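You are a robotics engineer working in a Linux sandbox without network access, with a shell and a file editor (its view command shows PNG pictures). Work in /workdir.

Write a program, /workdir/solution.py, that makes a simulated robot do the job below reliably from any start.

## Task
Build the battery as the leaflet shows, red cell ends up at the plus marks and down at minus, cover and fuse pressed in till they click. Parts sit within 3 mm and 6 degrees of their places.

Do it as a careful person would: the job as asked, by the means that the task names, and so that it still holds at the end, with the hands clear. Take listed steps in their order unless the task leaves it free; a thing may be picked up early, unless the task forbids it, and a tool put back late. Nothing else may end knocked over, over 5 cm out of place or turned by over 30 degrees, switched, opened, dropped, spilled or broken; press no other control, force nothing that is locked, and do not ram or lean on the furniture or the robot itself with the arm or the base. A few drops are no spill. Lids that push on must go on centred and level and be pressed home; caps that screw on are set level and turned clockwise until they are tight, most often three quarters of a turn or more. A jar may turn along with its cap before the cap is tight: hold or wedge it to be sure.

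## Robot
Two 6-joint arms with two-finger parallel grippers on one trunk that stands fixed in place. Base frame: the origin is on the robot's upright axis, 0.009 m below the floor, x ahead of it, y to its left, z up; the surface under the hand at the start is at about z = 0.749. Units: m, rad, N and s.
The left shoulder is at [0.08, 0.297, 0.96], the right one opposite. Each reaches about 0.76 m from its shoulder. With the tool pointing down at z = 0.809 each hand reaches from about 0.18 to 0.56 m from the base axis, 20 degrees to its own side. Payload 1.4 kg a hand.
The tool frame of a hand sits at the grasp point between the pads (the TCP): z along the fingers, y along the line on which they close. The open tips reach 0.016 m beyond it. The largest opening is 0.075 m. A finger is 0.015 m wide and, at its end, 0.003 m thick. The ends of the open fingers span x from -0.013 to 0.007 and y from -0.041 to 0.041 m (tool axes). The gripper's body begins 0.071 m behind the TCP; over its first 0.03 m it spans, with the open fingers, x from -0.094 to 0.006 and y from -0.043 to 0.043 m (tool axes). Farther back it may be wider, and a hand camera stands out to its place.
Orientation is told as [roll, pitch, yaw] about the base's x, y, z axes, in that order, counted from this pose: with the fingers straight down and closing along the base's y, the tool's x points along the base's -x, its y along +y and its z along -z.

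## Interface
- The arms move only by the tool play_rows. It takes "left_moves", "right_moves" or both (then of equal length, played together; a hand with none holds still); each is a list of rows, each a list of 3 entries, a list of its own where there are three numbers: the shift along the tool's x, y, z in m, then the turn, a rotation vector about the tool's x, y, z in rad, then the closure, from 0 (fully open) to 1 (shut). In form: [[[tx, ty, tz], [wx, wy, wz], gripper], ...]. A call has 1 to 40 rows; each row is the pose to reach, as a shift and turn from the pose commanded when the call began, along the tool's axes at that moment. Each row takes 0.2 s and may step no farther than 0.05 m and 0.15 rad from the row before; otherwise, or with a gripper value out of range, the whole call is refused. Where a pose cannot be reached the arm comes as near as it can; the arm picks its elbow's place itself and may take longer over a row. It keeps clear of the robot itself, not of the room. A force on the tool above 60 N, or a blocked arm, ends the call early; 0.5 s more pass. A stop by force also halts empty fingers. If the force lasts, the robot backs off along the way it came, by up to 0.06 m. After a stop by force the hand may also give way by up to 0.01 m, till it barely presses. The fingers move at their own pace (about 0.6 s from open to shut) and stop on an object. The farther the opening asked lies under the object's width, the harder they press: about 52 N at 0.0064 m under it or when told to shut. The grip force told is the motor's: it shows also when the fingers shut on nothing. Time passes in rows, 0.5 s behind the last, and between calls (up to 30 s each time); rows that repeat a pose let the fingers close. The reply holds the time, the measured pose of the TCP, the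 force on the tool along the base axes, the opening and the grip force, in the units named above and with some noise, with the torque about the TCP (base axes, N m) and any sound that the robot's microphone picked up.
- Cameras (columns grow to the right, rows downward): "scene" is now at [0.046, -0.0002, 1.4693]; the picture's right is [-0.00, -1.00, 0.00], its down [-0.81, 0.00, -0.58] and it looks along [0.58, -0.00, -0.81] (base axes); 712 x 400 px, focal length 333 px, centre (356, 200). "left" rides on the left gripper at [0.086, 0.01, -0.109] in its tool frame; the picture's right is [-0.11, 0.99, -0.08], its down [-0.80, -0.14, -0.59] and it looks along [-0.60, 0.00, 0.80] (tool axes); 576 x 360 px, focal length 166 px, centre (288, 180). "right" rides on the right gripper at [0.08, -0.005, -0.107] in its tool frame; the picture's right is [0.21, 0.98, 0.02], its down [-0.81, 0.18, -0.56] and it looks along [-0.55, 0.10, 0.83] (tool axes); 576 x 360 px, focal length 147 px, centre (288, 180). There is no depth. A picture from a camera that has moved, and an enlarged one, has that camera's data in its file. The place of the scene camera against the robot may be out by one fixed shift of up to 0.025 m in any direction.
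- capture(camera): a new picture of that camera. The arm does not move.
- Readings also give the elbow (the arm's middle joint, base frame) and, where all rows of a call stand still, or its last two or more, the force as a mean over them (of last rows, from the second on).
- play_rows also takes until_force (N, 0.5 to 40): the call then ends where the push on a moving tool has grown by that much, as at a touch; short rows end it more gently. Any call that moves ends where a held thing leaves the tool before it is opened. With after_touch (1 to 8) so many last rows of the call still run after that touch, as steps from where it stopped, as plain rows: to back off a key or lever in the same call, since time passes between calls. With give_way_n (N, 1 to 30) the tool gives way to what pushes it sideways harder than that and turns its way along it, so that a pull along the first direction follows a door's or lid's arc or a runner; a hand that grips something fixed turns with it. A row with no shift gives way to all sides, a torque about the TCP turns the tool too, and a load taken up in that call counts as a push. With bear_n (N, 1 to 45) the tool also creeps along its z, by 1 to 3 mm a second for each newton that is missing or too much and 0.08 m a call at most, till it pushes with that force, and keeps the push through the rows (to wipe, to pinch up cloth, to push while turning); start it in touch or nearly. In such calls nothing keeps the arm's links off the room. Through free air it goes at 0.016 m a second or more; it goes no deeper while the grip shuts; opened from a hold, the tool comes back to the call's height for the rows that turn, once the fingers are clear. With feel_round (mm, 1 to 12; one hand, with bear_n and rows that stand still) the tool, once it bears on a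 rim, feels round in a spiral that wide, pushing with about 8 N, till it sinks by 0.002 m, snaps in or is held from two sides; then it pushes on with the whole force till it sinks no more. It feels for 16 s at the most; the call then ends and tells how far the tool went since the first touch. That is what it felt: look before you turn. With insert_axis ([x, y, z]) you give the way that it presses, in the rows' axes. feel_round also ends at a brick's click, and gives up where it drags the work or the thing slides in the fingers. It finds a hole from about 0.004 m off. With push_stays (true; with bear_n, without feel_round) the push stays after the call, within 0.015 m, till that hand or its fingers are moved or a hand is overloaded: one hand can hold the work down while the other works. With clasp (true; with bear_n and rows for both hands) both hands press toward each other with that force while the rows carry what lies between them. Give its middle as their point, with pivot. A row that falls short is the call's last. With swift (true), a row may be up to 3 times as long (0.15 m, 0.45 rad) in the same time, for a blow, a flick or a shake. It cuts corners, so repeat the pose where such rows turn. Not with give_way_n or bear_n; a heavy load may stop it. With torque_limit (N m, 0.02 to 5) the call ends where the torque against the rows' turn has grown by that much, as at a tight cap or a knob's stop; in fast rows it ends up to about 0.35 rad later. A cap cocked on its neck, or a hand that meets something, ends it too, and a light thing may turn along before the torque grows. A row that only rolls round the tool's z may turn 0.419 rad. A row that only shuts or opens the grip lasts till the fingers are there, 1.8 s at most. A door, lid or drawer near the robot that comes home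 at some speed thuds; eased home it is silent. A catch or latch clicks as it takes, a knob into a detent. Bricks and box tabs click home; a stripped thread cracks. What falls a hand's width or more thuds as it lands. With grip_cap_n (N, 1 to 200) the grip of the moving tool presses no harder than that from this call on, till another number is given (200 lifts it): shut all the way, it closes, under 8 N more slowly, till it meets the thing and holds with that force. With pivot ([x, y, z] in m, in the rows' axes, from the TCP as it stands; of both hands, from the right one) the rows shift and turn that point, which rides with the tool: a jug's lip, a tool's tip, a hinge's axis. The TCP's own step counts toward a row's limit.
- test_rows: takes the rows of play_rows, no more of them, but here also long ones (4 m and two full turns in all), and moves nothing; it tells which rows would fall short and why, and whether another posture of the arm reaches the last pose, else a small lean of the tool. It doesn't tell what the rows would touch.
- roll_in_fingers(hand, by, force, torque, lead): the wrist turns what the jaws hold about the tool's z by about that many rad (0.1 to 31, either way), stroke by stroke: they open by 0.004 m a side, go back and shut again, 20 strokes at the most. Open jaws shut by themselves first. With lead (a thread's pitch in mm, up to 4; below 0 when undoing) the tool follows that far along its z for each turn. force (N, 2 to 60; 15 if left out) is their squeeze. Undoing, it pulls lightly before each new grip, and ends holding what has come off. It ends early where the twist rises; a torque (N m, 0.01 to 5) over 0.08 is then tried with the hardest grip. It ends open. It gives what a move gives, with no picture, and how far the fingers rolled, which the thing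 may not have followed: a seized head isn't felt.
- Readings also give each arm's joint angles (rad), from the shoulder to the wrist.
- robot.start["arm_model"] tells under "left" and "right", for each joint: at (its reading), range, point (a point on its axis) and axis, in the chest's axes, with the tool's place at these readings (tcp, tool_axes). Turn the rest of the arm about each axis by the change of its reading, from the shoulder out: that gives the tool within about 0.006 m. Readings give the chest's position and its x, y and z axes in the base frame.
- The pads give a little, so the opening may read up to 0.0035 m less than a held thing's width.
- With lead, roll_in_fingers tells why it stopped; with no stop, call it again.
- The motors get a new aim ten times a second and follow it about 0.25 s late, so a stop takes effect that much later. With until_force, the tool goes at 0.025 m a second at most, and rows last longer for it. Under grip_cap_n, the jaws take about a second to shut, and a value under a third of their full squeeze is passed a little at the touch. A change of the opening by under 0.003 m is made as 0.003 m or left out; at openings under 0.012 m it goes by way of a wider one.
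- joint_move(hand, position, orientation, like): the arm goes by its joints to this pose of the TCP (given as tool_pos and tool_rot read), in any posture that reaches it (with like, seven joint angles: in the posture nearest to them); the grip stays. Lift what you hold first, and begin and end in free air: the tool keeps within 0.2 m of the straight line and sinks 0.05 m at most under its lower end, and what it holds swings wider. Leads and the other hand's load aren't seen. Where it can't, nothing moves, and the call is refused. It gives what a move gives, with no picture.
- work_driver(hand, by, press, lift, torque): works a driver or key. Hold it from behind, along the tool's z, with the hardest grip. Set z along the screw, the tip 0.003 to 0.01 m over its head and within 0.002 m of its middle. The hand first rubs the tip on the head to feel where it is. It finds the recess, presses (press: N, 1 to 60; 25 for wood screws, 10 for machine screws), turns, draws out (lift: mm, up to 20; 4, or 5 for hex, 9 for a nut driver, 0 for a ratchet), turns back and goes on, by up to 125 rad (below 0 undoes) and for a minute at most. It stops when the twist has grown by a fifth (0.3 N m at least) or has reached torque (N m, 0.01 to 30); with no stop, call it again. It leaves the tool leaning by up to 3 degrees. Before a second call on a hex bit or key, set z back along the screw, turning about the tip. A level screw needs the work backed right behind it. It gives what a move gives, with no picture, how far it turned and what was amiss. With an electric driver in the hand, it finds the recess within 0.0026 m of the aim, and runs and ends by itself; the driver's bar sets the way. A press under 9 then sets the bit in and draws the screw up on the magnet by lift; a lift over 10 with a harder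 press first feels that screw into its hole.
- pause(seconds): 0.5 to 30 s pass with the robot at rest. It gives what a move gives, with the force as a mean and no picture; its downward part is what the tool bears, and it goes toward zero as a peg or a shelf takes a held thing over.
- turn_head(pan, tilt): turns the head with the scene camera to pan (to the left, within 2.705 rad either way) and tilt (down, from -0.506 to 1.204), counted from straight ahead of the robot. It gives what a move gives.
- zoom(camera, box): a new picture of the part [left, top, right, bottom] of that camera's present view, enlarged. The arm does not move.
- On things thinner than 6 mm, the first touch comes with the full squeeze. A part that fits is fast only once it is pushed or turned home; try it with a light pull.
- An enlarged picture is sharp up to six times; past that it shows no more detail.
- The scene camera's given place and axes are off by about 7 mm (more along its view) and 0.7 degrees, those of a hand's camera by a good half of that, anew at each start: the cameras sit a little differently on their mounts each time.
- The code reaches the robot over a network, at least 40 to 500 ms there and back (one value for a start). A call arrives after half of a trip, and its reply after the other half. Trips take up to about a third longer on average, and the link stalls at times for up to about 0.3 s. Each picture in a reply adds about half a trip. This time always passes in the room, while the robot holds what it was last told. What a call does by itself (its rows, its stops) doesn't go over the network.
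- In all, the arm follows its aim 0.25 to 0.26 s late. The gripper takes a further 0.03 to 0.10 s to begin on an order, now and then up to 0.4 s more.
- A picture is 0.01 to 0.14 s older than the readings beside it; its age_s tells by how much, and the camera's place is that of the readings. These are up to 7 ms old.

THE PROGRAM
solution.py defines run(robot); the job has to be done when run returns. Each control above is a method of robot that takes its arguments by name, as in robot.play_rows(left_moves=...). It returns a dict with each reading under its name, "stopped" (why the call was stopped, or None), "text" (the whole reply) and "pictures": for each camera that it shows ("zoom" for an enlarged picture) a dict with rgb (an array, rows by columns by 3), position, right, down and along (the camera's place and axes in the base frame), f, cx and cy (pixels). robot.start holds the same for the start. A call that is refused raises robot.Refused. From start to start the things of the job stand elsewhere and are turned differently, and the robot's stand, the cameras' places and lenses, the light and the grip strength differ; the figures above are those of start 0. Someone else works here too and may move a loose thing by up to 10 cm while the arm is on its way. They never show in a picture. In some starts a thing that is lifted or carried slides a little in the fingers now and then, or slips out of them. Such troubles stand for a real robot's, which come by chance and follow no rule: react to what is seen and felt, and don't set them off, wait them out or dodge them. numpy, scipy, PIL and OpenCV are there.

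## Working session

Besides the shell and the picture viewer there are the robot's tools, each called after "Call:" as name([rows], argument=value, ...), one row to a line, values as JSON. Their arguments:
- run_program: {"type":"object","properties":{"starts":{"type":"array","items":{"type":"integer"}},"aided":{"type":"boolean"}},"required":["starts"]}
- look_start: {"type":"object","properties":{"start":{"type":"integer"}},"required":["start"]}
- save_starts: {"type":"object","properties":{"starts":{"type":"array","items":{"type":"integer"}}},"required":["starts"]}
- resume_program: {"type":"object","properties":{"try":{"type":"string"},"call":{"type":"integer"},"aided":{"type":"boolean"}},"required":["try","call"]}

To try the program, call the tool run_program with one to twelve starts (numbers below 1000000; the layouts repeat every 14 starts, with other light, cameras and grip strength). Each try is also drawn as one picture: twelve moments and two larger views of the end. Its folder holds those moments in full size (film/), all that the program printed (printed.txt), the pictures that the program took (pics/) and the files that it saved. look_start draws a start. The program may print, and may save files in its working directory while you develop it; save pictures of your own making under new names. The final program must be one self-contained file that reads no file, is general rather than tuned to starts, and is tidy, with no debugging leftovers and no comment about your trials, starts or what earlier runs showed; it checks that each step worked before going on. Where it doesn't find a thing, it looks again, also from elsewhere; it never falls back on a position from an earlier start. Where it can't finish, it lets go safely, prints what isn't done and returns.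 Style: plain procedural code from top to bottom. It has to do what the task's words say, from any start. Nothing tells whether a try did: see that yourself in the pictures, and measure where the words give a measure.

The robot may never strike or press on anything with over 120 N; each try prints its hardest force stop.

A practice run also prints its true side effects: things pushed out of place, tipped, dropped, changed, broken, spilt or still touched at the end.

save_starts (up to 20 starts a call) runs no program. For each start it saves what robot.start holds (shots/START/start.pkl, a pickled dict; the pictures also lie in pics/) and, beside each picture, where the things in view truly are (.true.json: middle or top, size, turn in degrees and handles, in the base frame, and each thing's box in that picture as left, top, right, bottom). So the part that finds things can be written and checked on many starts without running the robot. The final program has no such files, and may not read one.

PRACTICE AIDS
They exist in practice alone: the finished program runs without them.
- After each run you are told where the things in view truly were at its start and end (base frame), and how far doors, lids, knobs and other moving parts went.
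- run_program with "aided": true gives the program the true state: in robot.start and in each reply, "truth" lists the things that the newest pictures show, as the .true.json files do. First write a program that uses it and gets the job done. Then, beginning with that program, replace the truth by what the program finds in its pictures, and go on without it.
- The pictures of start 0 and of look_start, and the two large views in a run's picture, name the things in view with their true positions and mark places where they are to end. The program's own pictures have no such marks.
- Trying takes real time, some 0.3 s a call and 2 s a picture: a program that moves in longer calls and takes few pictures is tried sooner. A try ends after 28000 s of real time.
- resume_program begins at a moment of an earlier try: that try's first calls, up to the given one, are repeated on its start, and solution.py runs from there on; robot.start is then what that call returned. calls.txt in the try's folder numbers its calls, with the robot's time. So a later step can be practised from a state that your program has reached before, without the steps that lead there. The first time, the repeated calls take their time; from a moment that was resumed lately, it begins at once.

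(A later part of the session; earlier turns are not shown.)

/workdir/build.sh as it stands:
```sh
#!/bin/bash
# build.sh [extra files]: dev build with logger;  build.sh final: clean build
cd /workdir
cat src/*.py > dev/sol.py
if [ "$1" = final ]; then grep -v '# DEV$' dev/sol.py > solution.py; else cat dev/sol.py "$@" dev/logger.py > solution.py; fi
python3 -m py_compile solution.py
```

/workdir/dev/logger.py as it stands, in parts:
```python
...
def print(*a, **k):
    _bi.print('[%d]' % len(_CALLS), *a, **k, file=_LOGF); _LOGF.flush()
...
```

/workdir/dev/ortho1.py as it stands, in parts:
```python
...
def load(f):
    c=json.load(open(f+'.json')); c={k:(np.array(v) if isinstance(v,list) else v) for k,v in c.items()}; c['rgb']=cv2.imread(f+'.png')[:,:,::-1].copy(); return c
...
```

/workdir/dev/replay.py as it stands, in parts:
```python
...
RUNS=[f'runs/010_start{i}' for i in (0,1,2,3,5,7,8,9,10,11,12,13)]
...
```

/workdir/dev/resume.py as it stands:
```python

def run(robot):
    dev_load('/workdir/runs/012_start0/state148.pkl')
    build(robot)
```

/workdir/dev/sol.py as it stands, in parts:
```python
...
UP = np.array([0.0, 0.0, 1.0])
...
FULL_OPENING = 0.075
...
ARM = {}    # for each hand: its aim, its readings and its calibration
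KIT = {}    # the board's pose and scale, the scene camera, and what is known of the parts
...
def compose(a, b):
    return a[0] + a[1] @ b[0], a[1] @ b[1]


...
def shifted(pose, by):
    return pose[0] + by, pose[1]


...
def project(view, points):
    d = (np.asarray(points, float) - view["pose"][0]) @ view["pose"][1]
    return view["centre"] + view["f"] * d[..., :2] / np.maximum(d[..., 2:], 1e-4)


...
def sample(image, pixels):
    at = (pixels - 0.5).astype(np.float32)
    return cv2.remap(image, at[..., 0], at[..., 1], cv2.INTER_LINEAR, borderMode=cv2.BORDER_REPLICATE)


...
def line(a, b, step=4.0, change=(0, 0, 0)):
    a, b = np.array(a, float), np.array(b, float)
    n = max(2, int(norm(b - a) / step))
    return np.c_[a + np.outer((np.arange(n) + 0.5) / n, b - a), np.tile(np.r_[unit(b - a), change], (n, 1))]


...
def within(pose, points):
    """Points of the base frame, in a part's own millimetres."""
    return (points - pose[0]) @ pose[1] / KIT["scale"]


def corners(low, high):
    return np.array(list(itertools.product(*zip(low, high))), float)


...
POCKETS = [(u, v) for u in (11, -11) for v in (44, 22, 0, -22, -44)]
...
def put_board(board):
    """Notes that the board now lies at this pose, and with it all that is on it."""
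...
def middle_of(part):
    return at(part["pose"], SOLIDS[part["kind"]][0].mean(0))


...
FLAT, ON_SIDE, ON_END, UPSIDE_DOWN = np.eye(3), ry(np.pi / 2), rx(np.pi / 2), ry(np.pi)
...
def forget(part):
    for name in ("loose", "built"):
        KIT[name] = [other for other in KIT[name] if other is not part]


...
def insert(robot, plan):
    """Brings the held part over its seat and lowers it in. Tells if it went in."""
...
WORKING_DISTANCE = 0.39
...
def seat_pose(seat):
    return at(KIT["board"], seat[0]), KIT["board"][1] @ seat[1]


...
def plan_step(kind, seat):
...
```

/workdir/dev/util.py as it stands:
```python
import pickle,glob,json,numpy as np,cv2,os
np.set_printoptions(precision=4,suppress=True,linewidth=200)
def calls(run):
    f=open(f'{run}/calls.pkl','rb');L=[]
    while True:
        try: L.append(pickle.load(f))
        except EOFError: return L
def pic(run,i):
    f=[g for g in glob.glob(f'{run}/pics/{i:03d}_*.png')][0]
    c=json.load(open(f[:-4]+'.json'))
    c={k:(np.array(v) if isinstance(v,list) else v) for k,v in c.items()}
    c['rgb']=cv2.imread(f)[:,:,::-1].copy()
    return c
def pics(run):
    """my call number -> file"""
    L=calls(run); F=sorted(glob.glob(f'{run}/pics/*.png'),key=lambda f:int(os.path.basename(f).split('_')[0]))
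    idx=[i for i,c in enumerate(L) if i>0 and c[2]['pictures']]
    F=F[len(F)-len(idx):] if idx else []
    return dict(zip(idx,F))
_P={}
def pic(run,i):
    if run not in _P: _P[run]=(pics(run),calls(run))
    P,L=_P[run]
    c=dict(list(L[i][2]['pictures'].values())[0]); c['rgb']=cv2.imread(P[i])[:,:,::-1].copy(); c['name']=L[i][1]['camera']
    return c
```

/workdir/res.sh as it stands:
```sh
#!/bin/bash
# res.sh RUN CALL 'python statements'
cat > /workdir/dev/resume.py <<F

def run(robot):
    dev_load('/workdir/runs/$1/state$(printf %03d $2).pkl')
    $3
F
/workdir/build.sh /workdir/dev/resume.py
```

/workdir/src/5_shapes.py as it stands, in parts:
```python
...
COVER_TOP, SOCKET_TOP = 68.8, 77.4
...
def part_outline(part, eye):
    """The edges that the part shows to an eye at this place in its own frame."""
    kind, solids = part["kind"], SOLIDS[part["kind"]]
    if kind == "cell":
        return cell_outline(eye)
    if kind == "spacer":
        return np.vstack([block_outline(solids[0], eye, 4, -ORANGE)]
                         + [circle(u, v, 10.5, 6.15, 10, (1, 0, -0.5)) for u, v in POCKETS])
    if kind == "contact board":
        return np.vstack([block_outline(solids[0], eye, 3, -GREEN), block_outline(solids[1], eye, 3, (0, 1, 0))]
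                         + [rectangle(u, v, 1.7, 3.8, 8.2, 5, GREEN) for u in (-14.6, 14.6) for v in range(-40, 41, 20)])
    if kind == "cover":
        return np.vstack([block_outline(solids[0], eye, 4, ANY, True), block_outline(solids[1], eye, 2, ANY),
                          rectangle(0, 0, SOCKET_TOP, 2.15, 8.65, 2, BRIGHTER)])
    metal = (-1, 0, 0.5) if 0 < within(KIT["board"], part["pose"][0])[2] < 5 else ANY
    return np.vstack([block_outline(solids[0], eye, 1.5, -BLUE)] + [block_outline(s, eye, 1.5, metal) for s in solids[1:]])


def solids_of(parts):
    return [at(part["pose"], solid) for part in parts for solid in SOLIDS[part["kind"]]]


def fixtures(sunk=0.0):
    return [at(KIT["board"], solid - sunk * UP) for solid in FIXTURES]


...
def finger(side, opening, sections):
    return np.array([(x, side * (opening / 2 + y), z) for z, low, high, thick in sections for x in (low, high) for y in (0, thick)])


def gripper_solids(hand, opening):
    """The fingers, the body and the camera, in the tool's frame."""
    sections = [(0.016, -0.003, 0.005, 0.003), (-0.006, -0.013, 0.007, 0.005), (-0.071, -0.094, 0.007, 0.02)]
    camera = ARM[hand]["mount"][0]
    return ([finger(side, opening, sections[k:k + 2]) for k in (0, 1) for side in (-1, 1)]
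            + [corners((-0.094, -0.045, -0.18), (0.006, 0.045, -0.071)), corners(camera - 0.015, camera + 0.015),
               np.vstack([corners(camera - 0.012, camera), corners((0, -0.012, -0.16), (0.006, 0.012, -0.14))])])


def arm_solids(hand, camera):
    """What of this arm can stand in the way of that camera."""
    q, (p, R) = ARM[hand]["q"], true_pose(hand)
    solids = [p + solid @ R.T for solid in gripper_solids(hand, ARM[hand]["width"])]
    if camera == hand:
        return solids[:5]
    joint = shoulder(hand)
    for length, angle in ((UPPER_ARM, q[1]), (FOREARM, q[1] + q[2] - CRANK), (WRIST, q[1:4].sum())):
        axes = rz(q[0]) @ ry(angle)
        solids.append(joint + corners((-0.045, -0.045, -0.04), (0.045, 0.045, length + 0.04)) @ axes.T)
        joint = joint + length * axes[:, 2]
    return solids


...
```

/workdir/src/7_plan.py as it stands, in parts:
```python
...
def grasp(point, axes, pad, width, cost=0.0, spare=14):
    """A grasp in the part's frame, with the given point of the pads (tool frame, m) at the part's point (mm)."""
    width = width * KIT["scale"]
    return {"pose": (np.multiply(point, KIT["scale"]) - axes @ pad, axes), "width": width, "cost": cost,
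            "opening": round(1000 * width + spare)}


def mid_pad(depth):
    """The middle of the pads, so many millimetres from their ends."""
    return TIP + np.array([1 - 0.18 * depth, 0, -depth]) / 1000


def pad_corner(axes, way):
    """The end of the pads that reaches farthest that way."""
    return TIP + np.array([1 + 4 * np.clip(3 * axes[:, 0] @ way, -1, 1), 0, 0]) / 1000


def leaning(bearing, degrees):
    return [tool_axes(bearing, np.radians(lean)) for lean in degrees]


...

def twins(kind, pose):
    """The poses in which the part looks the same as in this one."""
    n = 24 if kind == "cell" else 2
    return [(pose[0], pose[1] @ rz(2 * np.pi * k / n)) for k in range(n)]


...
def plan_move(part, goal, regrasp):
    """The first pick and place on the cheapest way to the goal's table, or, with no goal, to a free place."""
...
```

```bash
cd /workdir && grep -v glide runs/014_start0/log.txt | cut -c1-260; cat > dev/x.py <<'EOF'
from replay import *
views,arm=pickle.load(open('runs/014_start0/views.pkl','rb')); ARM.update(arm)
ims=[]
for k,(v,(p,R),w) in enumerate(views):
    # rectified picture in the tool's plane, 4 px/mm
    a,b=np.meshgrid(np.arange(-120,120,.25),np.arange(-150,30,.25))
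    near=np.sign((v['pose'][0]-p)@R[:,1])
    P=np.stack([a,0*a+near*(w*500+2),b],-1) if k==0 else np.stack([0*a,a,b],-1)
    im=sample(v['image'],project(v,p+P/1000@R.T))
    im=(255*(im[:,:,::-1]/255)**.6).astype(np.uint8).copy()
    for x in range(-120,120,20):
        cv2.line(im,((x+120)*4,0),((x+120)*4,720),(0,200,200),1); cv2.putText(im,str(x),((x+120)*4+2,712),0,.4,(0,0,255))
    for z in range(-140,30,20):
        cv2.line(im,(0,(z+150)*4),(960,(z+150)*4),(0,200,200),1); cv2.putText(im,str(z),(2,(z+150)*4-2),0,.4,(0,0,255))
    print((v['pose'][0]-p)@R)
    ims.append(im)
cv2.imwrite('a.png',np.hstack(ims[:2]))
EOF
python3 dev/x.py
```

```text
[0] floor 0.7450645699342974
[0] 0.9999606758475014 (np.float64(1.8), np.float64(1.2999999999999998), np.float64(-1.1999999999999993))
[2] 0.9993330029500963 (np.float64(1.5000000000000002), np.float64(1.4), np.float64(0.40000000000000213))
[4] 0.7710693709274018 (np.float64(1.3), np.float64(1.4), np.float64(-2.0))
[13] lean 0 model tcp height 16.0 tip 16.0 [(12.0, 27.7, 0.0, 0.8), (4.0, 19.7, -0.1, 1.8), (-2.0, 17.7, -0.0, 7.2), (-8.0, 17.4, -0.1, 10.3), (-14.0, 16.9, -0.1, 14.9)]
[20] lean -15 model tcp height 16.2 tip 16.0 [(12.0, 27.5, -14.9, 1.8), (4.0, 20.4, -15.0, 1.3), (-2.0, 18.4, -15.0, 7.3), (-8.0, 18.1, -15.1, 8.7), (-14.0, 18.0, -15.6, 12.3)]
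[27] lean -25 model tcp height 15.8 tip 15.8 [(12.0, 26.4, -25.2, 0.3), (4.0, 20.3, -24.9, 1.7), (-2.0, 19.6, -25.5, 5.6), (-8.0, 19.3, -25.5, 11.1), (-14.0, 18.5, -26.2, 13.9)]
[34] lean -30 model tcp height 15.4 tip 15.4 [(12.0, 25.7, -30.0, 0.7), (4.0, 18.5, -29.9, 2.2), (-2.0, 18.0, -30.3, 4.1), (-8.0, 18.1, -30.5, 9.5), (-14.0, 17.2, -31.8, 14.0)]
[41] lean -35 model tcp height 14.8 tip 14.8 [(12.0, 25.7, -34.9, 1.8), (4.0, 19.7, -34.9, 1.5), (-2.0, 18.9, -35.7, 6.5), (-8.0, 18.1, -35.8, 10.2), (-14.0, 17.6, -36.7, 13.4)]
[48] lean -40 model tcp height 14.2 tip 14.2 [(12.0, 25.3, -40.0, 2.1), (4.0, 20.8, -40.0, 5.2), (-2.0, 20.3, -40.0, 9.6), (-8.0, 19.5, -40.0, 15.1), (-14.0, 19.4, -40.1, 20.1)]
[55] lean -45 model tcp height 16.3 tip 13.4 [(12.0, 32.9, -45.4, 6.1), (4.0, 31.9, -45.3, 12.0), (-2.0, 32.7, -45.9, 17.6), (-8.0, 32.5, -46.0, 22.5), (-14.0, 34.3, -47.1, 25.3)]
[62] lean -52 model tcp height 30.4 tip 12.2 [(12.0, 44.3, -51.8, 4.3), (4.0, 45.2, -52.6, 9.4), (-2.0, 44.5, -52.6, 14.8), (-8.0, 44.3, -52.7, 18.8), (-14.0, 46.1, -53.8, 22.4)]
[69] lean 0 model tcp height 16.0 tip 16.0 [(12.0, 27.0, -0.2, 1.2), (4.0, 18.9, 0.1, 1.5), (-2.0, 17.7, -0.2, 5.1), (-8.0, 17.3, 0.1, 10.5), (-14.0, 17.2, -0.2, 14.6)]
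[76] lean 20 model tcp height 16.7 tip 16.7 [(12.0, 28.8, 20.0, 0.6), (4.0, 20.4, 19.9, 0.9), (-2.0, 18.8, 19.9, 6.0), (-8.0, 18.5, 19.9, 11.9), (-14.0, 18.2, 19.9, 17.6)]
[83] lean 35 model tcp height 16.0 tip 16.0 [(12.0, 28.0, 35.2, 1.1), (4.0, 19.7, 35.0, 0.8), (-2.0, 18.3, 35.0, 8.1), (-8.0, 18.2, 35.2, 12.4), (-14.0, 17.7, 35.6, 19.8)]
[90] lean 42 model tcp height 15.2 tip 15.2 [(12.0, 26.3, 42.0, 1.2), (4.0, 18.4, 41.9, 2.8), (-2.0, 18.0, 42.5, 7.8), (-8.0, 17.4, 42.4, 14.7), (-14.0, 17.0, 43.3, 19.4)]
[97] lean 46 model tcp height 14.7 tip 14.7 [(12.0, 26.0, 45.9, 1.4), (4.0, 18.4, 46.0, 1.4), (-2.0, 17.0, 46.1, 7.0), (-8.0, 16.2, 47.7, 11.6), (-14.0, 15.7, 47.6, 19.5)]
[104] lean 50 model tcp height 14.1 tip 14.1 [(12.0, 26.1, 50.0, 1.0), (4.0, 17.9, 50.0, 0.6), (-2.0, 16.3, 50.1, 8.7), (-8.0, 15.7, 51.3, 12.7), (-14.0, 15.2, 51.6, 20.6)]
[116] lean 55 model tcp height 24.9 tip 13.3 [(12.0, 22.3, 13.6, 17.0), (4.0, 22.0, 12.6, 21.8), (-2.0, 21.1, 11.4, 22.9), (-8.0, 21.0, 10.7, 26.3), (-14.0, 20.9, 10.1, 28.6)]
[133] lean 60 model tcp height 36.2 tip 12.3 [(12.0, 21.7, 8.9, 10.8), (4.0, 21.6, 9.9, 15.0), (-2.0, 21.5, 10.7, 17.8), (-8.0, 21.6, 11.4, 21.9), (-14.0, 21.2, 11.8, 24.6)]
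[0.0104 0.6352 0.0149]
[-0.6348  0.041  -0.0018]
[ 0.5031  0.3834 -0.0614]
```

View /workdir/a.png

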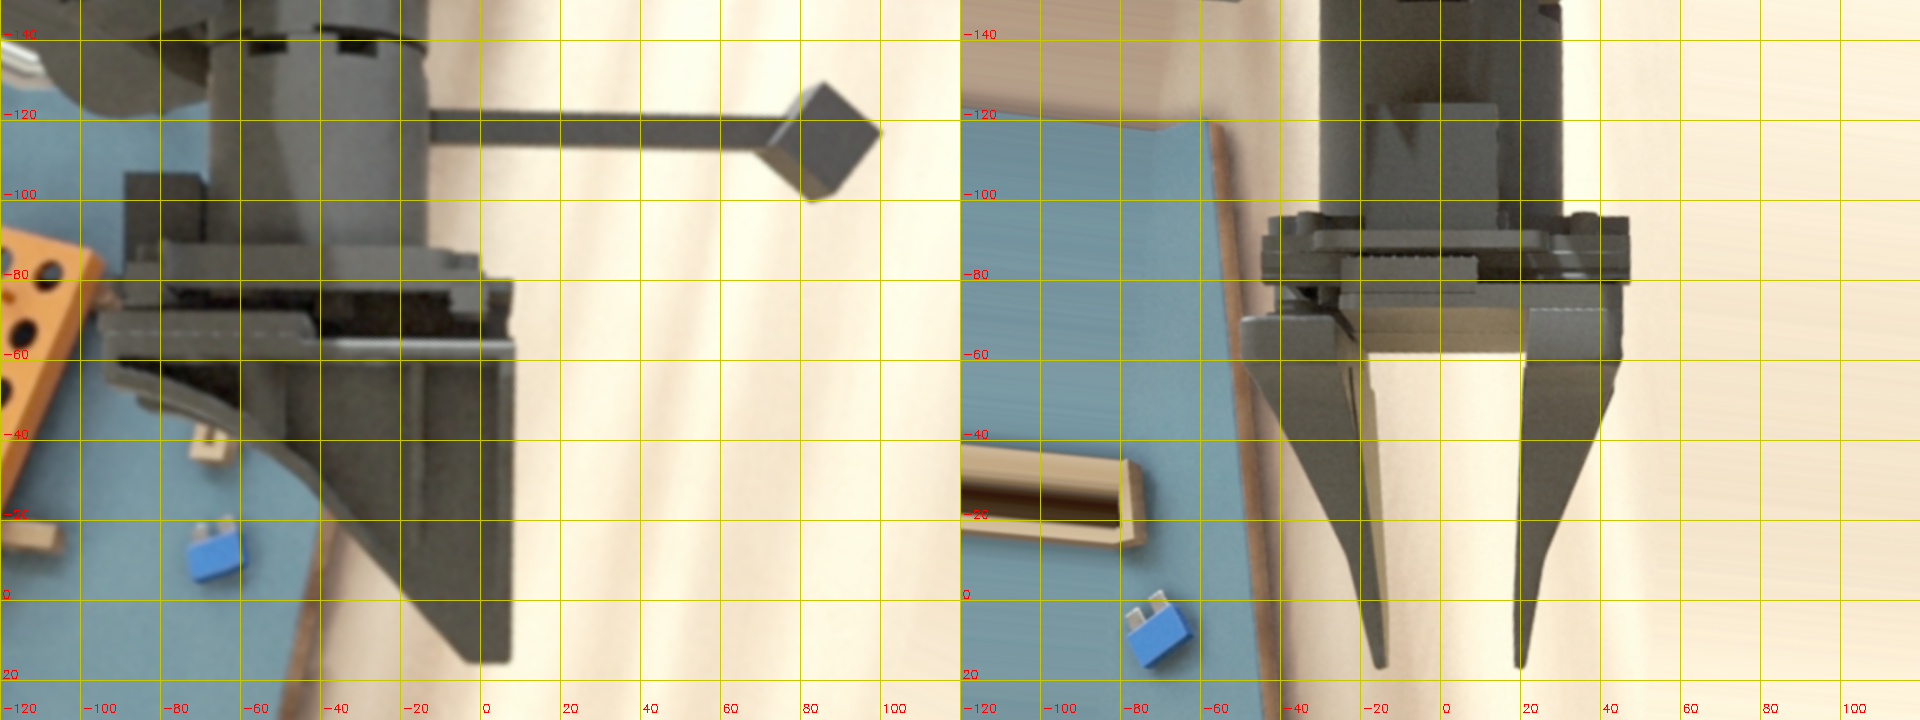

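```bash
cd /workdir
python3 - <<'EOF'
import re
p='/workdir/src/5_shapes.py'; s=open(p).read()
a=s.index('    sections = [(0.016'); b=s.index('def arm_solids')
s=s[:a]+'''    sections = [(0.016, -0.004, 0.0065, 0.003), (-0.012, -0.034, 0.007, 0.008), (-0.055, -0.095, 0.008, 0.024), (-0.075, -0.095, 0.008, 0.026)]
    camera, axes = ARM[hand]["mount"]
    return ([finger(side, opening, piece) for piece in (sections[:2], sections[1:]) for side in (-1, 1)]
            + [corners((-0.095, -0.046, -0.18), (0.008, 0.046, -0.064)), camera + corners((-0.013, -0.013, -0.025), (0.013, 0.013, 0)) @ axes.T])


'''+s[b:]
open(p,'w').write(s)
p='/workdir/src/7_plan.py'; s=open(p).read()
s=s.replace('np.array([1 - 0.18 * depth, 0, -depth])','np.array([1.3 - 0.25 * depth, 0, -depth])')
s=s.replace('np.array([1 + 4 * np.clip(3 * axes[:, 0] @ way, -1, 1), 0, 0])','np.array([1.2 + 5 * np.clip(6 * axes[:, 0] @ way, -1, 1), 0, 0])')
a=s.index('    if kind == "cover":\n        return ([grasp((0, 0, COVER_TOP - 14)'); b=s.index('def twins')
s=s[:a]+'''    if kind == "cover":
        return ([grasp((0, 0, COVER_TOP - 14), R, mid_pad(9), 52.5, 0, 16) for R in leaning(across, upright)]
                + [grasp((0, v, COVER_TOP - 14), R, mid_pad(9), 52.5, 3, 16) for v in (-44, 44) for R in leaning(across, (-45, 0, 25, 50))]
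                + [grasp(4 * R[:, 2] * [1, 1, 0] + [0, 0, COVER_TOP + 1.2], R, pad_corner(R, -UP), 26.2, 1.5)
                   for R in leaning(0, (-41, -36, 0, 15, 30, 45, 52, 58, 70, 80, 89))]
                + [grasp((-21, v, COVER_TOP / 2), ON_SIDE.T @ R, mid_pad(7), COVER_TOP, 4, 10) for v, bearing in ((-30, -across), (30, across))
                   for R in leaning(bearing, (-20, -10, 0, 10, 20))])
    flat = (56, 60, 75, 90, 105, 120, 130, 138, -42, -50, -60, -75, -90, -105, -120, -124)
    return ([grasp((2.4 * np.sign(R[0, 2]), 0, 13 - 3.5 * R[2, 2]), R, pad_corner(R, (np.sign(R[0, 2]), 0, 0)), 18.8, 0, 12) for R in leaning(0, flat)]
            + [grasp((0, 0, 14), R, mid_pad(4), 18.8, 0, 12) for R in leaning(0, (-15, 0, 15, 30, 160, 180, 200))]
            + [grasp((0, 0, 6), R, pad_corner(R, UP), 15.1, 2, 12) for R in leaning(0, (146, 160, 180, 200, 215, 228, 234))])


'''+s[b:]
s=s.replace('"opening": round(1000 * width + spare)}','"opening": round(min(1000 * width + spare, 1000 * FULL_OPENING))}')
open(p,'w').write(s)
EOF
cat dev/t_plan.py dev/mk_scenes.py dev/t_find.py; ls runs/013_start0 | grep state | head -20; sed -n '660,668p' runs/013_start0/calls.txt
```

```text
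from replay import *
import time
S=pickle.load(open('dev/scenes.pkl','rb'))
def desc(m):
    if m is None: return 'NONE'
    a=compose(m['from'],m['grasp']['pose']);b=compose(m['to'],m['grasp']['pose'])
    L=lambda t:int(round(np.degrees(np.arccos(-t[1][2,2]))*(1 if t[1][2,0]<=0 else -1)))
    return f"{m['part']['kind'][:3]}:{m['hand'][0]}w{m['grasp']['width']*1000:.0f},{L(a)}>{L(b)},d{m['drop']*1000:.0f},c{m['cost']:.1f}{'' if m['last'] else '*'}"
for run,(K,V) in S.items():
    if sys.argv[1:] and run.split('start')[1] not in sys.argv[1:]: continue
    set_up(Fake(run));KIT.update(K,loose=pickle.load(open(run+'/loose.pkl','rb')),built=[]);KIT['home']=KIT['board']
    out=[];t=time.time()
    for p in KIT['loose']:
        u,v,z=within(KIT['board'],p['pose'][0])
        if u<-140 and abs(v)<310:
            m=plan_move(p,None,True);out.append('STRAY '+desc(m))
            if m: p['pose']=m['to']
    d=-KIT['board'][1][:,0]*(KIT['board'][0][0]-0.39)
    for p in KIT['loose']:
        if floor_height(p['pose'][0])>KIT['board'][0][2]-.005: p['pose']=shifted(p['pose'],d)
    KIT['board']=shifted(KIT['board'],d)
    steps=[('cell',(*POCKETS[i],37),FLAT if i%2 else UPSIDE_DOWN) for i in (1,3,0,2,4,5,7,9,6,8)]+[('spacer',(0,0,61.5),FLAT),('contact board',(0,0,72),FLAT),('cover',(0,0,17.5),FLAT),('fuse',(0,0,88),FLAT)]
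    for kind,p,R in steps:
        goal=at(KIT['board'],p),KIT['board'][1]@R
        for _ in range(4):
            c=[x for x in KIT['loose'] if x['kind']==kind and (kind!='cell' or x['pose'][1][2,2]*R[2,2]>-.5)]
            T=stand(height_maps(others(None)),kind,goal,[(0,0),(.006,.3),(.013,.6)] if kind=='cell' else [(0,0),(.003,1)],{'cell':.035,'cover':.065}.get(kind,.025))
            M=list(filter(None,[plan_move(x,T,False) for x in c]))
            if not M or min(m['cost'] for m in M)>9: M=list(filter(None,[plan_move(x,T,True) for x in c[:2]]))
            m=min(M,key=lambda m:m['cost'],default=None);out.append(desc(m))
            if m is None: m={'part':c[0],'last':True,'to':goal}
            m['part']['pose']=m['to']
            if m['last']: break
        KIT['loose']=[x for x in KIT['loose'] if x is not m['part']];KIT['built'].append(m['part'])
    print(run[-7:],KIT['board'][0][1].round(3),f'{time.time()-t:.0f}s',*out,flush=True)
from replay import *
import copy
out={}
for run in RUNS:
    sol.print=lambda *a: None
    L=begin(run);first={}
    for i,c in enumerate(L):
        if 'left_width' in c[2]: take_readings(c[2])
        if c[0]=='zoom' and c[1]['camera']!='scene' and i not in (12,14):
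            h=c[1]['camera'];first[h]=first.get(h,0)+1
            (sight_fingertips if first[h] in (2,3) else sight_label)(as_view(pic(run,i),h),h)
    calibrate();take_readings(L[4][2])
    V=[as_view(pic(run,i),L[i][1]['camera']) for i in (8,7,9,12,14)]
    ok=[align(v) for v in (V[0],V[3],V[4])]
    for v in V: v['image']=v['image'].astype(np.float16)
    KIT.pop('last_fit');pickle.dump((ARM,KIT,V),open(run+'/scene.pkl','wb'))
    print(run,[len(a['sightings']) for a in ARM.values()],ok,round(KIT['scale']*1000/true_board(run)[1],4),[round(v['f']) for v in V],flush=True)
from replay import *
import time
ims=[]
N={'cell':'battery cell','spacer':'cell spacer','contact board':'contact board','cover':'battery cover','fuse':'blade fuse'}
for run in RUNS:
    if sys.argv[1:] and run.split('start')[1] not in sys.argv[1:]: continue
    A,K,V=pickle.load(open(run+'/scene.pkl','rb'));ARM.update(A);KIT.update(K)
    for v in V: v['image']=v['image'].astype(np.float32)
    t=time.time();take_stock(V);t=time.time()-t
    out=[];E=[]
    p,s,yaw=true_board(run);T=truth(run)
    for part in KIT['loose']:
        pts=np.vstack(SOLIDS[part['kind']]);c=within(KIT['board'],at(part['pose'],(pts.min(0)+pts.max(0))/2))
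        e=min([norm(((np.array(x['centre'])-p)@rz(np.radians(yaw))/s*1000-c)[:2]) for x in T if x['name']==N[part['kind']]])
        sh=100*part['met']//(part['met']+part['missed'])
        if part['kind']=='cell': E.append((e,sh,round(part['pose'][1][2,2])))
        else: out.append(f"{part['kind'][:3]}{'' if abs(part['pose'][1][2,2])>.9 else 'L'}{e:.0f}({sh})")
    E=np.array(E)
    print(run[-7:],f'{t:.0f}s',len(E),'sum',E[:,2].sum(),'maxerr',E[:,0].max().round(1),'minshare',E[:,1].min(),*out,flush=True)
    pickle.dump(KIT['loose'],open(run+'/loose.pkl','wb'));ims.append(np.hstack([draw_parts(v,KIT['loose'],1) for v in V[3:]]))
if len(ims)<=4: cv2.imwrite('a.png',np.vstack(ims))
state000.pkl
state033.pkl
state068.pkl
state1003.pkl
state101.pkl
state1028.pkl
state1053.pkl
state1072.pkl
state1097.pkl
state1122.pkl
state1147.pkl
state192.pkl
state242.pkl
state279.pkl
state312.pkl
state349.pkl
state382.pkl
state415.pkl
state453.pkl
state489.pkl
660 1056.5 s play_rows
661 1058.1 s play_rows
662 1059.6 s play_rows
663 1061.2 s play_rows
664 1063.5 s play_rows
665 1068.1 s play_rows
666 1068.4 s zoom
667 1068.8 s zoom
668 1069.1 s zoom
```

```bash
cd /workdir && python3 - <<'EOF'
p='/workdir/src/7_plan.py'; s=open(p).read()
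s=s.replace('''grasp((-21, v, COVER_TOP / 2), ON_SIDE.T @ R, mid_pad(7), COVER_TOP, 4, 10) for v, bearing in ((-30, -across), (30, across))
                   for R in leaning(bearing, (-20, -10, 0, 10, 20))])''','''grasp((-21, 0, COVER_TOP / 2), ON_SIDE.T @ R, mid_pad(7), COVER_TOP, 4, 10)
                   for bearing in (-across, across) for R in leaning(bearing, upright)])''')
open(p,'w').write(s)
EOF
cat > dev/t_plan.py <<'EOF'
from replay import *
import time
def desc(m):
    if m is None: return 'NONE'
    a=compose(m['from'],m['grasp']['pose']);b=compose(m['to'],m['grasp']['pose'])
    L=lambda t:int(round(np.degrees(np.arccos(-t[1][2,2]))*(1 if t[1][2,0]<=0 else -1)))
    return f"{m['part']['kind'][:3]}:{m['hand'][0]}w{m['grasp']['width']*1000:.0f},{L(a)}>{L(b)},d{m['drop']*1000:.0f},c{m['cost']:.1f}{'' if m['last'] else '*'}".replace('cel:','').replace('w19,','').replace('w18,','').replace('w17,','')
for run in RUNS:
    if sys.argv[1:] and run.split('start')[1] not in sys.argv[1:]: continue
    A,K,V=pickle.load(open(run+'/scene.pkl','rb'));ARM.update(A);KIT.update(K,loose=pickle.load(open(run+'/loose.pkl','rb')),built=[]);KIT['home']=KIT['board']
    out=[];t=time.time()
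    for p in KIT['loose']:
        u,v,z=within(KIT['board'],middle_of(p))
        if u<-140 and abs(v)<310:
            m=plan_move(p,None,True);out.append('STRAY '+desc(m))
            if m: p['pose']=m['to']
    put_board(shifted(KIT['board'],-KIT['board'][1][:,0]*(KIT['board'][0][0]-WORKING_DISTANCE)))
    steps=[('cell',(*POCKETS[i],37),FLAT if i%2 else UPSIDE_DOWN) for i in (1,3,0,2,4,5,7,9,6,8)]+[('spacer',(0,0,61.5),FLAT),('contact board',(0,0,72),FLAT),('cover',(0,0,17.5),FLAT),('fuse',(0,0,88),FLAT)]
    for kind,p,R in steps:
        for _ in range(4):
            m=plan_step(kind,(p,R));out.append(desc(m))
            if m is None: m={'part':[x for x in KIT['loose'] if x['kind']==kind][0],'last':True,'to':seat_pose((p,R))}
            m['part']['pose']=m['to']
            if m['last']: break
        forget(m['part']);KIT['built'].append(m['part'])
    print(run[-7:],KIT['board'][0][1].round(3),f'{time.time()-t:.0f}s',*out,flush=True)
EOF
./res.sh 013_start0 517 'build(robot, 3)'; nproc; (OMP_NUM_THREADS=1 python3 dev/t_plan.py > /tmp/plan.txt 2>&1 &)
```

```text
2
```

Call:
resume_program(try="013_start0", call=665)

```text
start 0: the program ran to its end; ended at 1229 s after 98 calls; force stops 0; side effects: pack board was pushed out of place; picture: runs/015_start0/film.png
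truly, at the start (base frame, m): battery cell middle [0.455, 0.061, 0.795], turned -118.0 degrees; battery cell middle [0.459, 0.144, 0.795], turned 114.0 degrees; battery cell middle [0.44, 0.176, 0.795], turned 150.0 degrees; battery cell middle [0.445, 0.28, 0.795], turned -72.0 degrees; battery cell middle [0.497, 0.063, 0.795], turned 76.0 degrees; battery cell middle [0.485, 0.19, 0.795], turned 96.0 degrees; battery cell middle [0.496, 0.226, 0.795], turned -162.0 degrees; battery cell middle [0.558, 0.103, 0.795], turned 46.0 degrees; battery cell middle [0.53, 0.146, 0.795], turned -35.0 degrees; battery cell middle [0.579, 0.21, 0.795], turned -20.0 degrees; cell spacer middle [0.608, -0.187, 0.779], turned 86.0 degrees; contact board middle [0.688, -0.174, 0.776], turned 103.0 degrees; battery cover middle [0.673, 0.205, 0.802], turned 95.0 degrees; blade fuse middle [0.501, -0.153, 0.764], turned -149.0 degrees; blue t-shirt middle [0.507, 0.489, 0.781], its own corners (two of the hem, then the upper outer ends) [[0.431, 0.472, 0.751], [0.501, 0.491, 0.751], [0.57, 0.395, 0.75], [0.444, 0.557, 0.75]], the middle of its top edge [0.594, 0.475, 0.754], 20% lying open; battery base middle [0.593, 0.003, 0.775], turned -83.0 degrees
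truly, at the end (base frame, m): battery cell middle [0.388, 0.021, 0.8], turned -82.0 degrees; battery cell middle [0.421, -0.067, 0.8], turned 122.0 degrees; battery cell middle [0.396, -0.047, 0.8], turned 141.0 degrees; battery cell middle [0.393, -0.024, 0.8], turned -50.0 degrees; battery cell middle [0.418, -0.045, 0.8], turned 70.0 degrees; battery cell middle [0.39, -0.001, 0.8], turned 88.0 degrees; battery cell middle [0.398, -0.07, 0.8], turned 160.0 degrees; battery cell middle [0.416, -0.022, 0.8], turned -5.0 degrees; battery cell middle [0.41, 0.024, 0.8], turned -90.0 degrees; battery cell middle [0.413, 0.001, 0.8], turned -46.0 degrees; cell spacer middle [0.404, -0.023, 0.835], turned 97.0 degrees; contact board middle [0.404, -0.023, 0.842], turned -83.0 degrees; battery cover middle [0.404, -0.023, 0.821], turned 97.0 degrees; blade fuse middle [0.405, -0.024, 0.867], turned 94.0 degrees; blue t-shirt middle [0.507, 0.489, 0.781], its own corners (two of the hem, then the upper outer ends) [[0.431, 0.472, 0.751], [0.501, 0.491, 0.751], [0.57, 0.395, 0.75], [0.444, 0.557, 0.75]], the middle of its top edge [0.594, 0.475, 0.754], 20% lying open; folded blue t-shirt middle [0.614, -0.471, 0.801], turned -83.0 degrees
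real s 257 cpu 7
```

```bash
cd /workdir && cat /tmp/plan.txt; grep -v "glide\|trim" runs/015_start0/log.txt | cut -c1-200
```

```text
_start0 -0.023 10s l10>10,d0,c2.3 r10>10,d0,c2.3 l10>10,d0,c2.6 l10>10,d0,c2.6 l20>20,d0,c2.9 l10>10,d13,c3.1 l10>10,d13,c3.7 r30>30,d13,c3.8 l10>10,d13,c3.5 r10>10,d13,c3.5 spa:rw49,0>0,d0,c3.1 con:rw33,10>10,d0,c3.2 cov:lw54,10>10,d0,c3.1 fus:r-34>56,d0,c4.6
_start1 -0.069 12s r0>0,d0,c2.2 r10>10,d0,c2.4 l10>10,d0,c2.6 r10>10,d0,c2.8 r10>10,d0,c2.9 l10>10,d13,c3.2 l10>10,d13,c3.5 r20>20,d13,c3.3 r10>10,d13,c3.4 r10>10,d13,c3.5 spa:rw45,0>0,d0,c3.3 con:rw15,6>0,d0,c2.9 cov:lw66,-1>0,d0,c12.8* cov:rw25,-32>58,d0,c6.0 fus:r0>0,d0,c7.4* fus:r-34>56,d0,c4.8
_start2 -0.038 11s r10>10,d0,c2.2 r10>10,d0,c2.4 l10>10,d0,c2.7 l10>10,d0,c2.7 r10>10,d0,c2.8 l10>10,d13,c3.1 l10>10,d13,c3.5 r30>30,d13,c3.8 l10>10,d13,c3.5 l10>10,d13,c3.5 spa:rw49,0>0,d0,c3.1 con:r-1>0,d0,c2.9 cov:lw55,10>10,d0,c3.3 fus:rw20,0>0,d0,c7.2* fus:lw20,-30>60,d0,c4.9
_start3 -0.082 13s r10>10,d0,c2.2 r10>10,d0,c2.4 r0>0,d0,c2.5 r10>10,d0,c2.7 r10>10,d0,c3.0 l10>10,d13,c3.2 l10>10,d13,c3.7 r20>20,d13,c3.5 l10>10,d13,c3.5 r10>10,d13,c3.8 spa:rw47,6>0,d0,c2.6 con:rw16,0>0,d0,c2.9 cov:lw26,-1>-1,d0,c13.6* cov:rw26,49>-41,d0,c9.1* cov:rw52,0>0,d0,c2.7 fus:r-15>-15,d0,c7.2* fus:r-34>56,d0,c4.5
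_start5 -0.081 10s r0>0,d0,c2.2 r10>10,d0,c2.3 r0>0,d0,c2.5 r10>10,d0,c2.8 r10>10,d0,c2.9 l10>10,d13,c3.2 r10>10,d13,c3.5 r20>20,d13,c3.3 r10>10,d13,c3.5 r10>10,d13,c3.6 spa:rw48,0>0,d0,c3.2 con:r0>0,d0,c2.8 cov:lw54,19>20,d0,c3.2 fus:r-34>56,d0,c4.7
_start7 -0.099 12s r10>10,d0,c2.4 r10>10,d0,c2.6 r0>0,d0,c2.6 r10>10,d0,c2.8 r10>10,d0,c2.9 l10>10,d13,c3.2 r10>10,d13,c3.7 r40>40,d13,c4.5 r10>10,d13,c3.4 r10>10,d13,c3.4 spa:rw48,-4>0,d0,c2.7 con:rw16,6>0,d0,c3.0 cov:lw27,-39>52,d0,c8.1 fus:r15>15,d0,c7.0* fus:r-30>60,d0,c4.4
_start8 -0.05 13s r10>10,d0,c2.2 r0>0,d0,c2.3 r10>10,d0,c2.5 l10>10,d0,c2.7 r10>10,d0,c2.8 l10>10,d13,c3.1 l10>10,d13,c3.5 l20>20,d13,c4.0 l10>10,d13,c3.5 l10>10,d13,c3.6 spa:rw49,-1>0,d0,c3.0 con:r0>0,d0,c2.9 cov:lw71,-1>0,d0,c13.1* cov:rw27,-38>52,d0,c6.2 fus:r0>0,d0,c7.5* fus:r-34>56,d0,c4.6
_start9 -0.088 10s r10>10,d0,c2.2 r10>10,d0,c2.4 r0>0,d0,c2.5 r10>10,d0,c2.7 r10>10,d0,c2.8 l10>10,d13,c3.2 r20>20,d13,c3.8 r30>30,d13,c4.0 l10>10,d13,c3.6 r10>10,d13,c3.7 spa:rw48,0>0,d0,c3.0 con:r-1>0,d0,c2.6 cov:lw71,10>10,d0,c14.0* cov:rw27,-38>52,d0,c6.3 fus:r-30>60,d0,c4.5
start10 -0.115 10s r10>10,d0,c2.2 r0>0,d0,c2.5 r0>0,d0,c2.4 r10>10,d0,c2.7 r10>10,d0,c2.8 l10>10,d13,c3.2 l20>20,d13,c4.0 r30>30,d0,c3.9 r10>10,d13,c3.5 r10>10,d13,c3.5 spa:rw48,-5>0,d0,c3.0 con:rw16,0>0,d0,c3.1 cov:lw54,29>30,d0,c3.6 fus:r-30>60,d0,c4.4
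start11 -0.11 14s r0>0,d0,c2.2 r10>10,d0,c2.3 r0>0,d0,c2.6 r10>10,d0,c2.9 r10>10,d0,c2.9 l10>10,d13,c3.2 r10>10,d13,c3.7 r20>20,d13,c3.3 r10>10,d13,c3.5 r10>10,d13,c3.5 spa:rw48,1>0,d0,c3.2 con:r0>0,d0,c2.9 cov:rw27,49>-41,d0,c8.7* cov:rw54,0>0,d0,c2.8 fus:r15>15,d0,c7.9* fus:r-34>56,d0,c4.8
start12 -0.137 12s r0>0,d0,c2.2 r10>10,d0,c2.4 r0>0,d0,c2.5 r19>20,d0,c3.1 r10>10,d0,c2.9 l20>20,d13,c3.4 r20>20,d13,c3.7 r20>20,d13,c3.3 r10>10,d13,c3.5 r10>10,d13,c3.5 spa:rw48,-1>0,d0,c3.1 con:rw16,-1>0,d0,c3.0 cov:rw54,21>20,d0,c3.4 fus:l30>30,d0,c7.5* fus:r-30>60,d0,c4.5
start13 -0.038 19s STRAY l30>30,d0,c3.3* l10>10,d0,c2.3 l10>10,d0,c2.4 r10>10,d0,c2.5 r10>10,d0,c2.6 l20>20,d0,c2.9 l10>10,d13,c3.1 l10>10,d13,c3.5 l0>0,d0,c7.2* r-30>60,d0,c4.7 l10>10,d13,c3.5 l10>10,d13,c3.5 spa:rw47,5>0,d0,c2.7 con:rw16,0>0,d0,c2.8 cov:rw26,49>-41,d0,c8.7* cov:rw53,10>10,d0,c2.7 NONE
[0] STATE 13
[8] fit cover s195/211 s176/176 l181/241 l226/226 r211/241 r229/233 moved [-0.1 -0.1  0.5] [ 0.2  0.8 -0. ] [ -5.   2.   7.  -7. -10.  -9.]
[8] SEATED cover [-0.9  0.7  0.7]
[8] PLAN fuse right 8.3 False 0 0.02 [-101. -143.    1.] [-106. -246.    2.]
[11] fit fuse s0/0 s152/156 r62/72 r91/94 moved [-1.6  1.4  0.3] [-0.9 -0.6  0.1] [-4. -3. -2.  5.  6.  5.]
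[14] at grasp [ 1.7 -1.2 -2.8]
[15] gripped 0.0187 0.0195 [ 2.2  1.1 -2.6]
[20] fit fuse s24/45 s29/29 l4/32 l125/137 r35/57 r118/118 moved [0.  0.9 0.8] [-1.2  9.2  0.3] grip change [ 0.3 -0.1  0.2] [-1. -6. -3.  9.  1. -6.]
[25] STATE 13
[33] fit cover s195/211 s176/176 l180/241 l226/226 r211/241 r230/233 moved [ 0. -0. -0.] [ 0. -0.  0.] [ -4.   2.   7.  -7. -10.  -8.]
[33] SEATED cover [-0.9  0.7  0.7]
[33] PLAN fuse right 5.4 True 0.003 0.02 [-110. -247.    2.] [ 0.  0. 88.]
[36] fit fuse s59/77 s32/32 r53/74 r20/21 moved [-0.7 -0.1  0.6] [-1.3 -0.1  0.2] [-2. -3. -4.  7.  4.  3.]
[45] at grasp [ 3.2  0.8 -2.8]
[46] gripped 0.0187 0.0195 [ 3.5 -0.2 -2.6]
[51] fit fuse s0/0 s28/28 l26/47 l55/55 r46/67 r0/0 moved [-2.3 -2.  -2.9] [-0.3  0.3  0.5] grip change [ 0.9 -0.3  0.3] [-0. -5.  1. 14.  4.  1.]
[55] fit fuse s0/0 s37/37 l20/50 l55/55 r49/68 r0/0 moved [-0.1 -0.9 -0.6] [-0.6 -1.1  0.5] grip change [-0.7  0.3  0.9] [ 1. -7.  4. 19.  6. -1.]
[59] entering [-0.3 -0.3  1. ]
[60] lowered [-0.6  0.  -6. ] 0.003
[61] lowered [ 0.3 -1.8 -6. ] 0.003
[66] STATE 14
[74] fit fuse s10/44 s92/92 l12/48 l83/83 r18/49 r115/115 moved [1.  0.  1.8] [ 1.4  0.8 -2.3] [-1. -0.  0. -1. -5. -3.]
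[74] SEATED fuse [0. 0. 0.]
[77] fit fuse s13/44 s39/40 r12/44 r95/95 moved [ 0.7 -1.4  3.7] [ 2.1  0.3 -0.3] [ 0. -1. -0.  4.  5. -1.]
[85] press 5 [-0.9 -0.5 -6.4] [-1.3 -1.1  3.5] 2.094]
chest position: [0.0002, 0.0001, 0.9601]
chest axes: [[1.0, 0.0, 0.0001], [0.0, 1.0, 0.0], [-0.0001, 0.0, 1.0]]
head pan, tilt: [-0.099, 1.002]
[86] press 10 [-0.7 -0.4 -5.8] [-0.7 -0.5  6. ] 2.094]
chest position: [0.0001, 0.0001, 0.9601]
chest axes: [[1.0, 0.0, 0.0001], [0.0, 1.0, 0.0], [-0.0001, 0.0, 1.0]]
head pan, tilt: [-0.099, 1.002]
[87] press 15 [-0.5 -0.2 -4.7] [-0.8 -0.5 11.6] 2.094]
chest position: [0.0001, 0.0001, 0.9601]
chest axes: [[1.0, 0.0, 0.0001], [0.0, 1.0, 0.0], [-0.0001, 0.0, 1.0]]
head pan, tilt: [-0.099, 1.002]
[88] press 20 [-0.4 -0.2 -4.2] [-0.2  0.  15.9]  -2.094]
chest position: [-0.0, 0.0001, 0.9601]
chest axes: [[1.0, 0.0, 0.0002], [0.0, 1.0, 0.0], [-0.0002, 0.0, 1.0]]
head pan, tilt: [-0.099, 1.002]
[89] press 25 [-0.2 -0.3 -3.5] [-1.  -1.3 23.3] .094]
chest position: [-0.0001, 0.0001, 0.9601]
chest axes: [[1.0, 0.0, 0.0003], [0.0, 1.0, 0.0], [-0.0003, 0.0, 1.0]]
head pan, tilt: [-0.099, 1.002]
[90] press 30 [2.  0.7 0.8] [-0.6 -0.7 26.4] .094]
chest position: [-0.0001, 0.0001, 0.9601]
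chest axes: [[1.0, 0.0, 0.0004], [0.0, 1.0, 0.0], [-0.0004, 0.0, 1.0]]
head pan, tilt: [-0.099, 1.002]
[91] press 35 [2.6 0.8 3.3] [-0.2 -1.7 30.5] .094]
chest position: [-0.0002, 0.0001, 0.9601]
chest axes: [[1.0, 0.0, 0.0004], [0.0, 1.0, 0.0], [-0.0004, 0.0, 1.0]]
head pan, tilt: [-0.099, 1.002]
[92] press 40 [2.3 1.2 4.1] [-0.6 -0.8 36.6] .094]
chest position: [-0.0002, 0.0001, 0.9601]
chest axes: [[1.0, 0.0, 0.0005], [0.0, 1.0, 0.0], [-0.0005, 0.0, 1.0]]
head pan, tilt: [-0.099, 1.002]
[93] press 45 [2.7 0.8 4.7] [-0.2 -1.2 39.6] .094]
chest position: [-0.0003, 0.0001, 0.9601]
chest axes: [[1.0, 0.0, 0.0006], [0.0, 1.0, 0.0], [-0.0006, 0.0, 1.0]]
head pan, tilt: [-0.099, 1.002]
[94] press 50 [2.8 0.8 5.6] [-1.3 -1.5 44.5] .094]
chest position: [-0.0003, 0.0001, 0.9601]
chest axes: [[1.0, 0.0, 0.0006], [0.0, 1.0, 0.0], [-0.0006, 0.0, 1.0]]
head pan, tilt: [-0.099, 1.002]
[95] press 55 [2.7 1.2 6.2] [-1.2 -1.1 51.3] 094]
chest position: [-0.0007, -0.0001, 0.9601]
chest axes: [[1.0, 0.0, 0.0007], [0.0, 1.0, 0.0], [-0.0007, 0.0, 1.0]]
head pan, tilt: [-0.099, 1.002]
```

```bash
cd /workdir && python3 - <<'EOF'
import sys; sys.path.insert(0,'dev')
from util import *
L=calls('runs/015_start0')
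for i,c in enumerate(L):
    if c[2].get('heard'): print(i,c[0],c[2]['heard'])
print(L[95][2]['text'][:700])
R='runs/015_start0/'
ims=[cv2.imread(R+f'fit{n:03d}.jpg') for n in (55,74,77)]
W=max(i.shape[1] for i in ims)
cv2.imwrite('a.png',np.vstack([np.pad(i,((0,0),(0,W-i.shape[1]),(0,0))) for i in ims]))
EOF
ls runs/015_start0/film
```

```text
clock: 1220.4
left_tool_pos: [0.3191, 0.4393, 0.9983]
left_tool_rot: [0.031, -0.644, -0.688]
left_wrist_force: [2.4, 1.6, 1.0]
left_torque: [0.06, -0.04, 0.06]
left_width: 0.0704
left_gripper_force: 0.0
left_joint angles: [-0.709, -0.051, 0.0, 1.834, 1.19, 0.944, -1.332]
left_elbow: [0.0649, 0.3039, 1.2241]
right_tool_pos: [0.4051, -0.0235, 0.8836]
right_tool_rot: [0.009, -0.143, 0.667]
right_wrist_force: [-1.2, -1.1, 51.3]
right_torque: [0.05, -0.04, 0.0]
right_width: 0.0
right_gripper_force: 40.5
right_joint angles: [0.672, 0.752, 0.0, 1.157, 1.087, 1.562, 0.005]
right_elbow: [0.217, -0.175, 1.1531]
right joints allow a turn about the tool's z of: [2.094, -2.094]
chest position: [-0.0007, 
00_248s.png
01_293s.png
02_329s.png
03_387s.png
04_455s.png
05_546s.png
06_610s.png
07_723s.png
08_848s.png
09_994s.png
10_1103s.png
11_1229s.png
```

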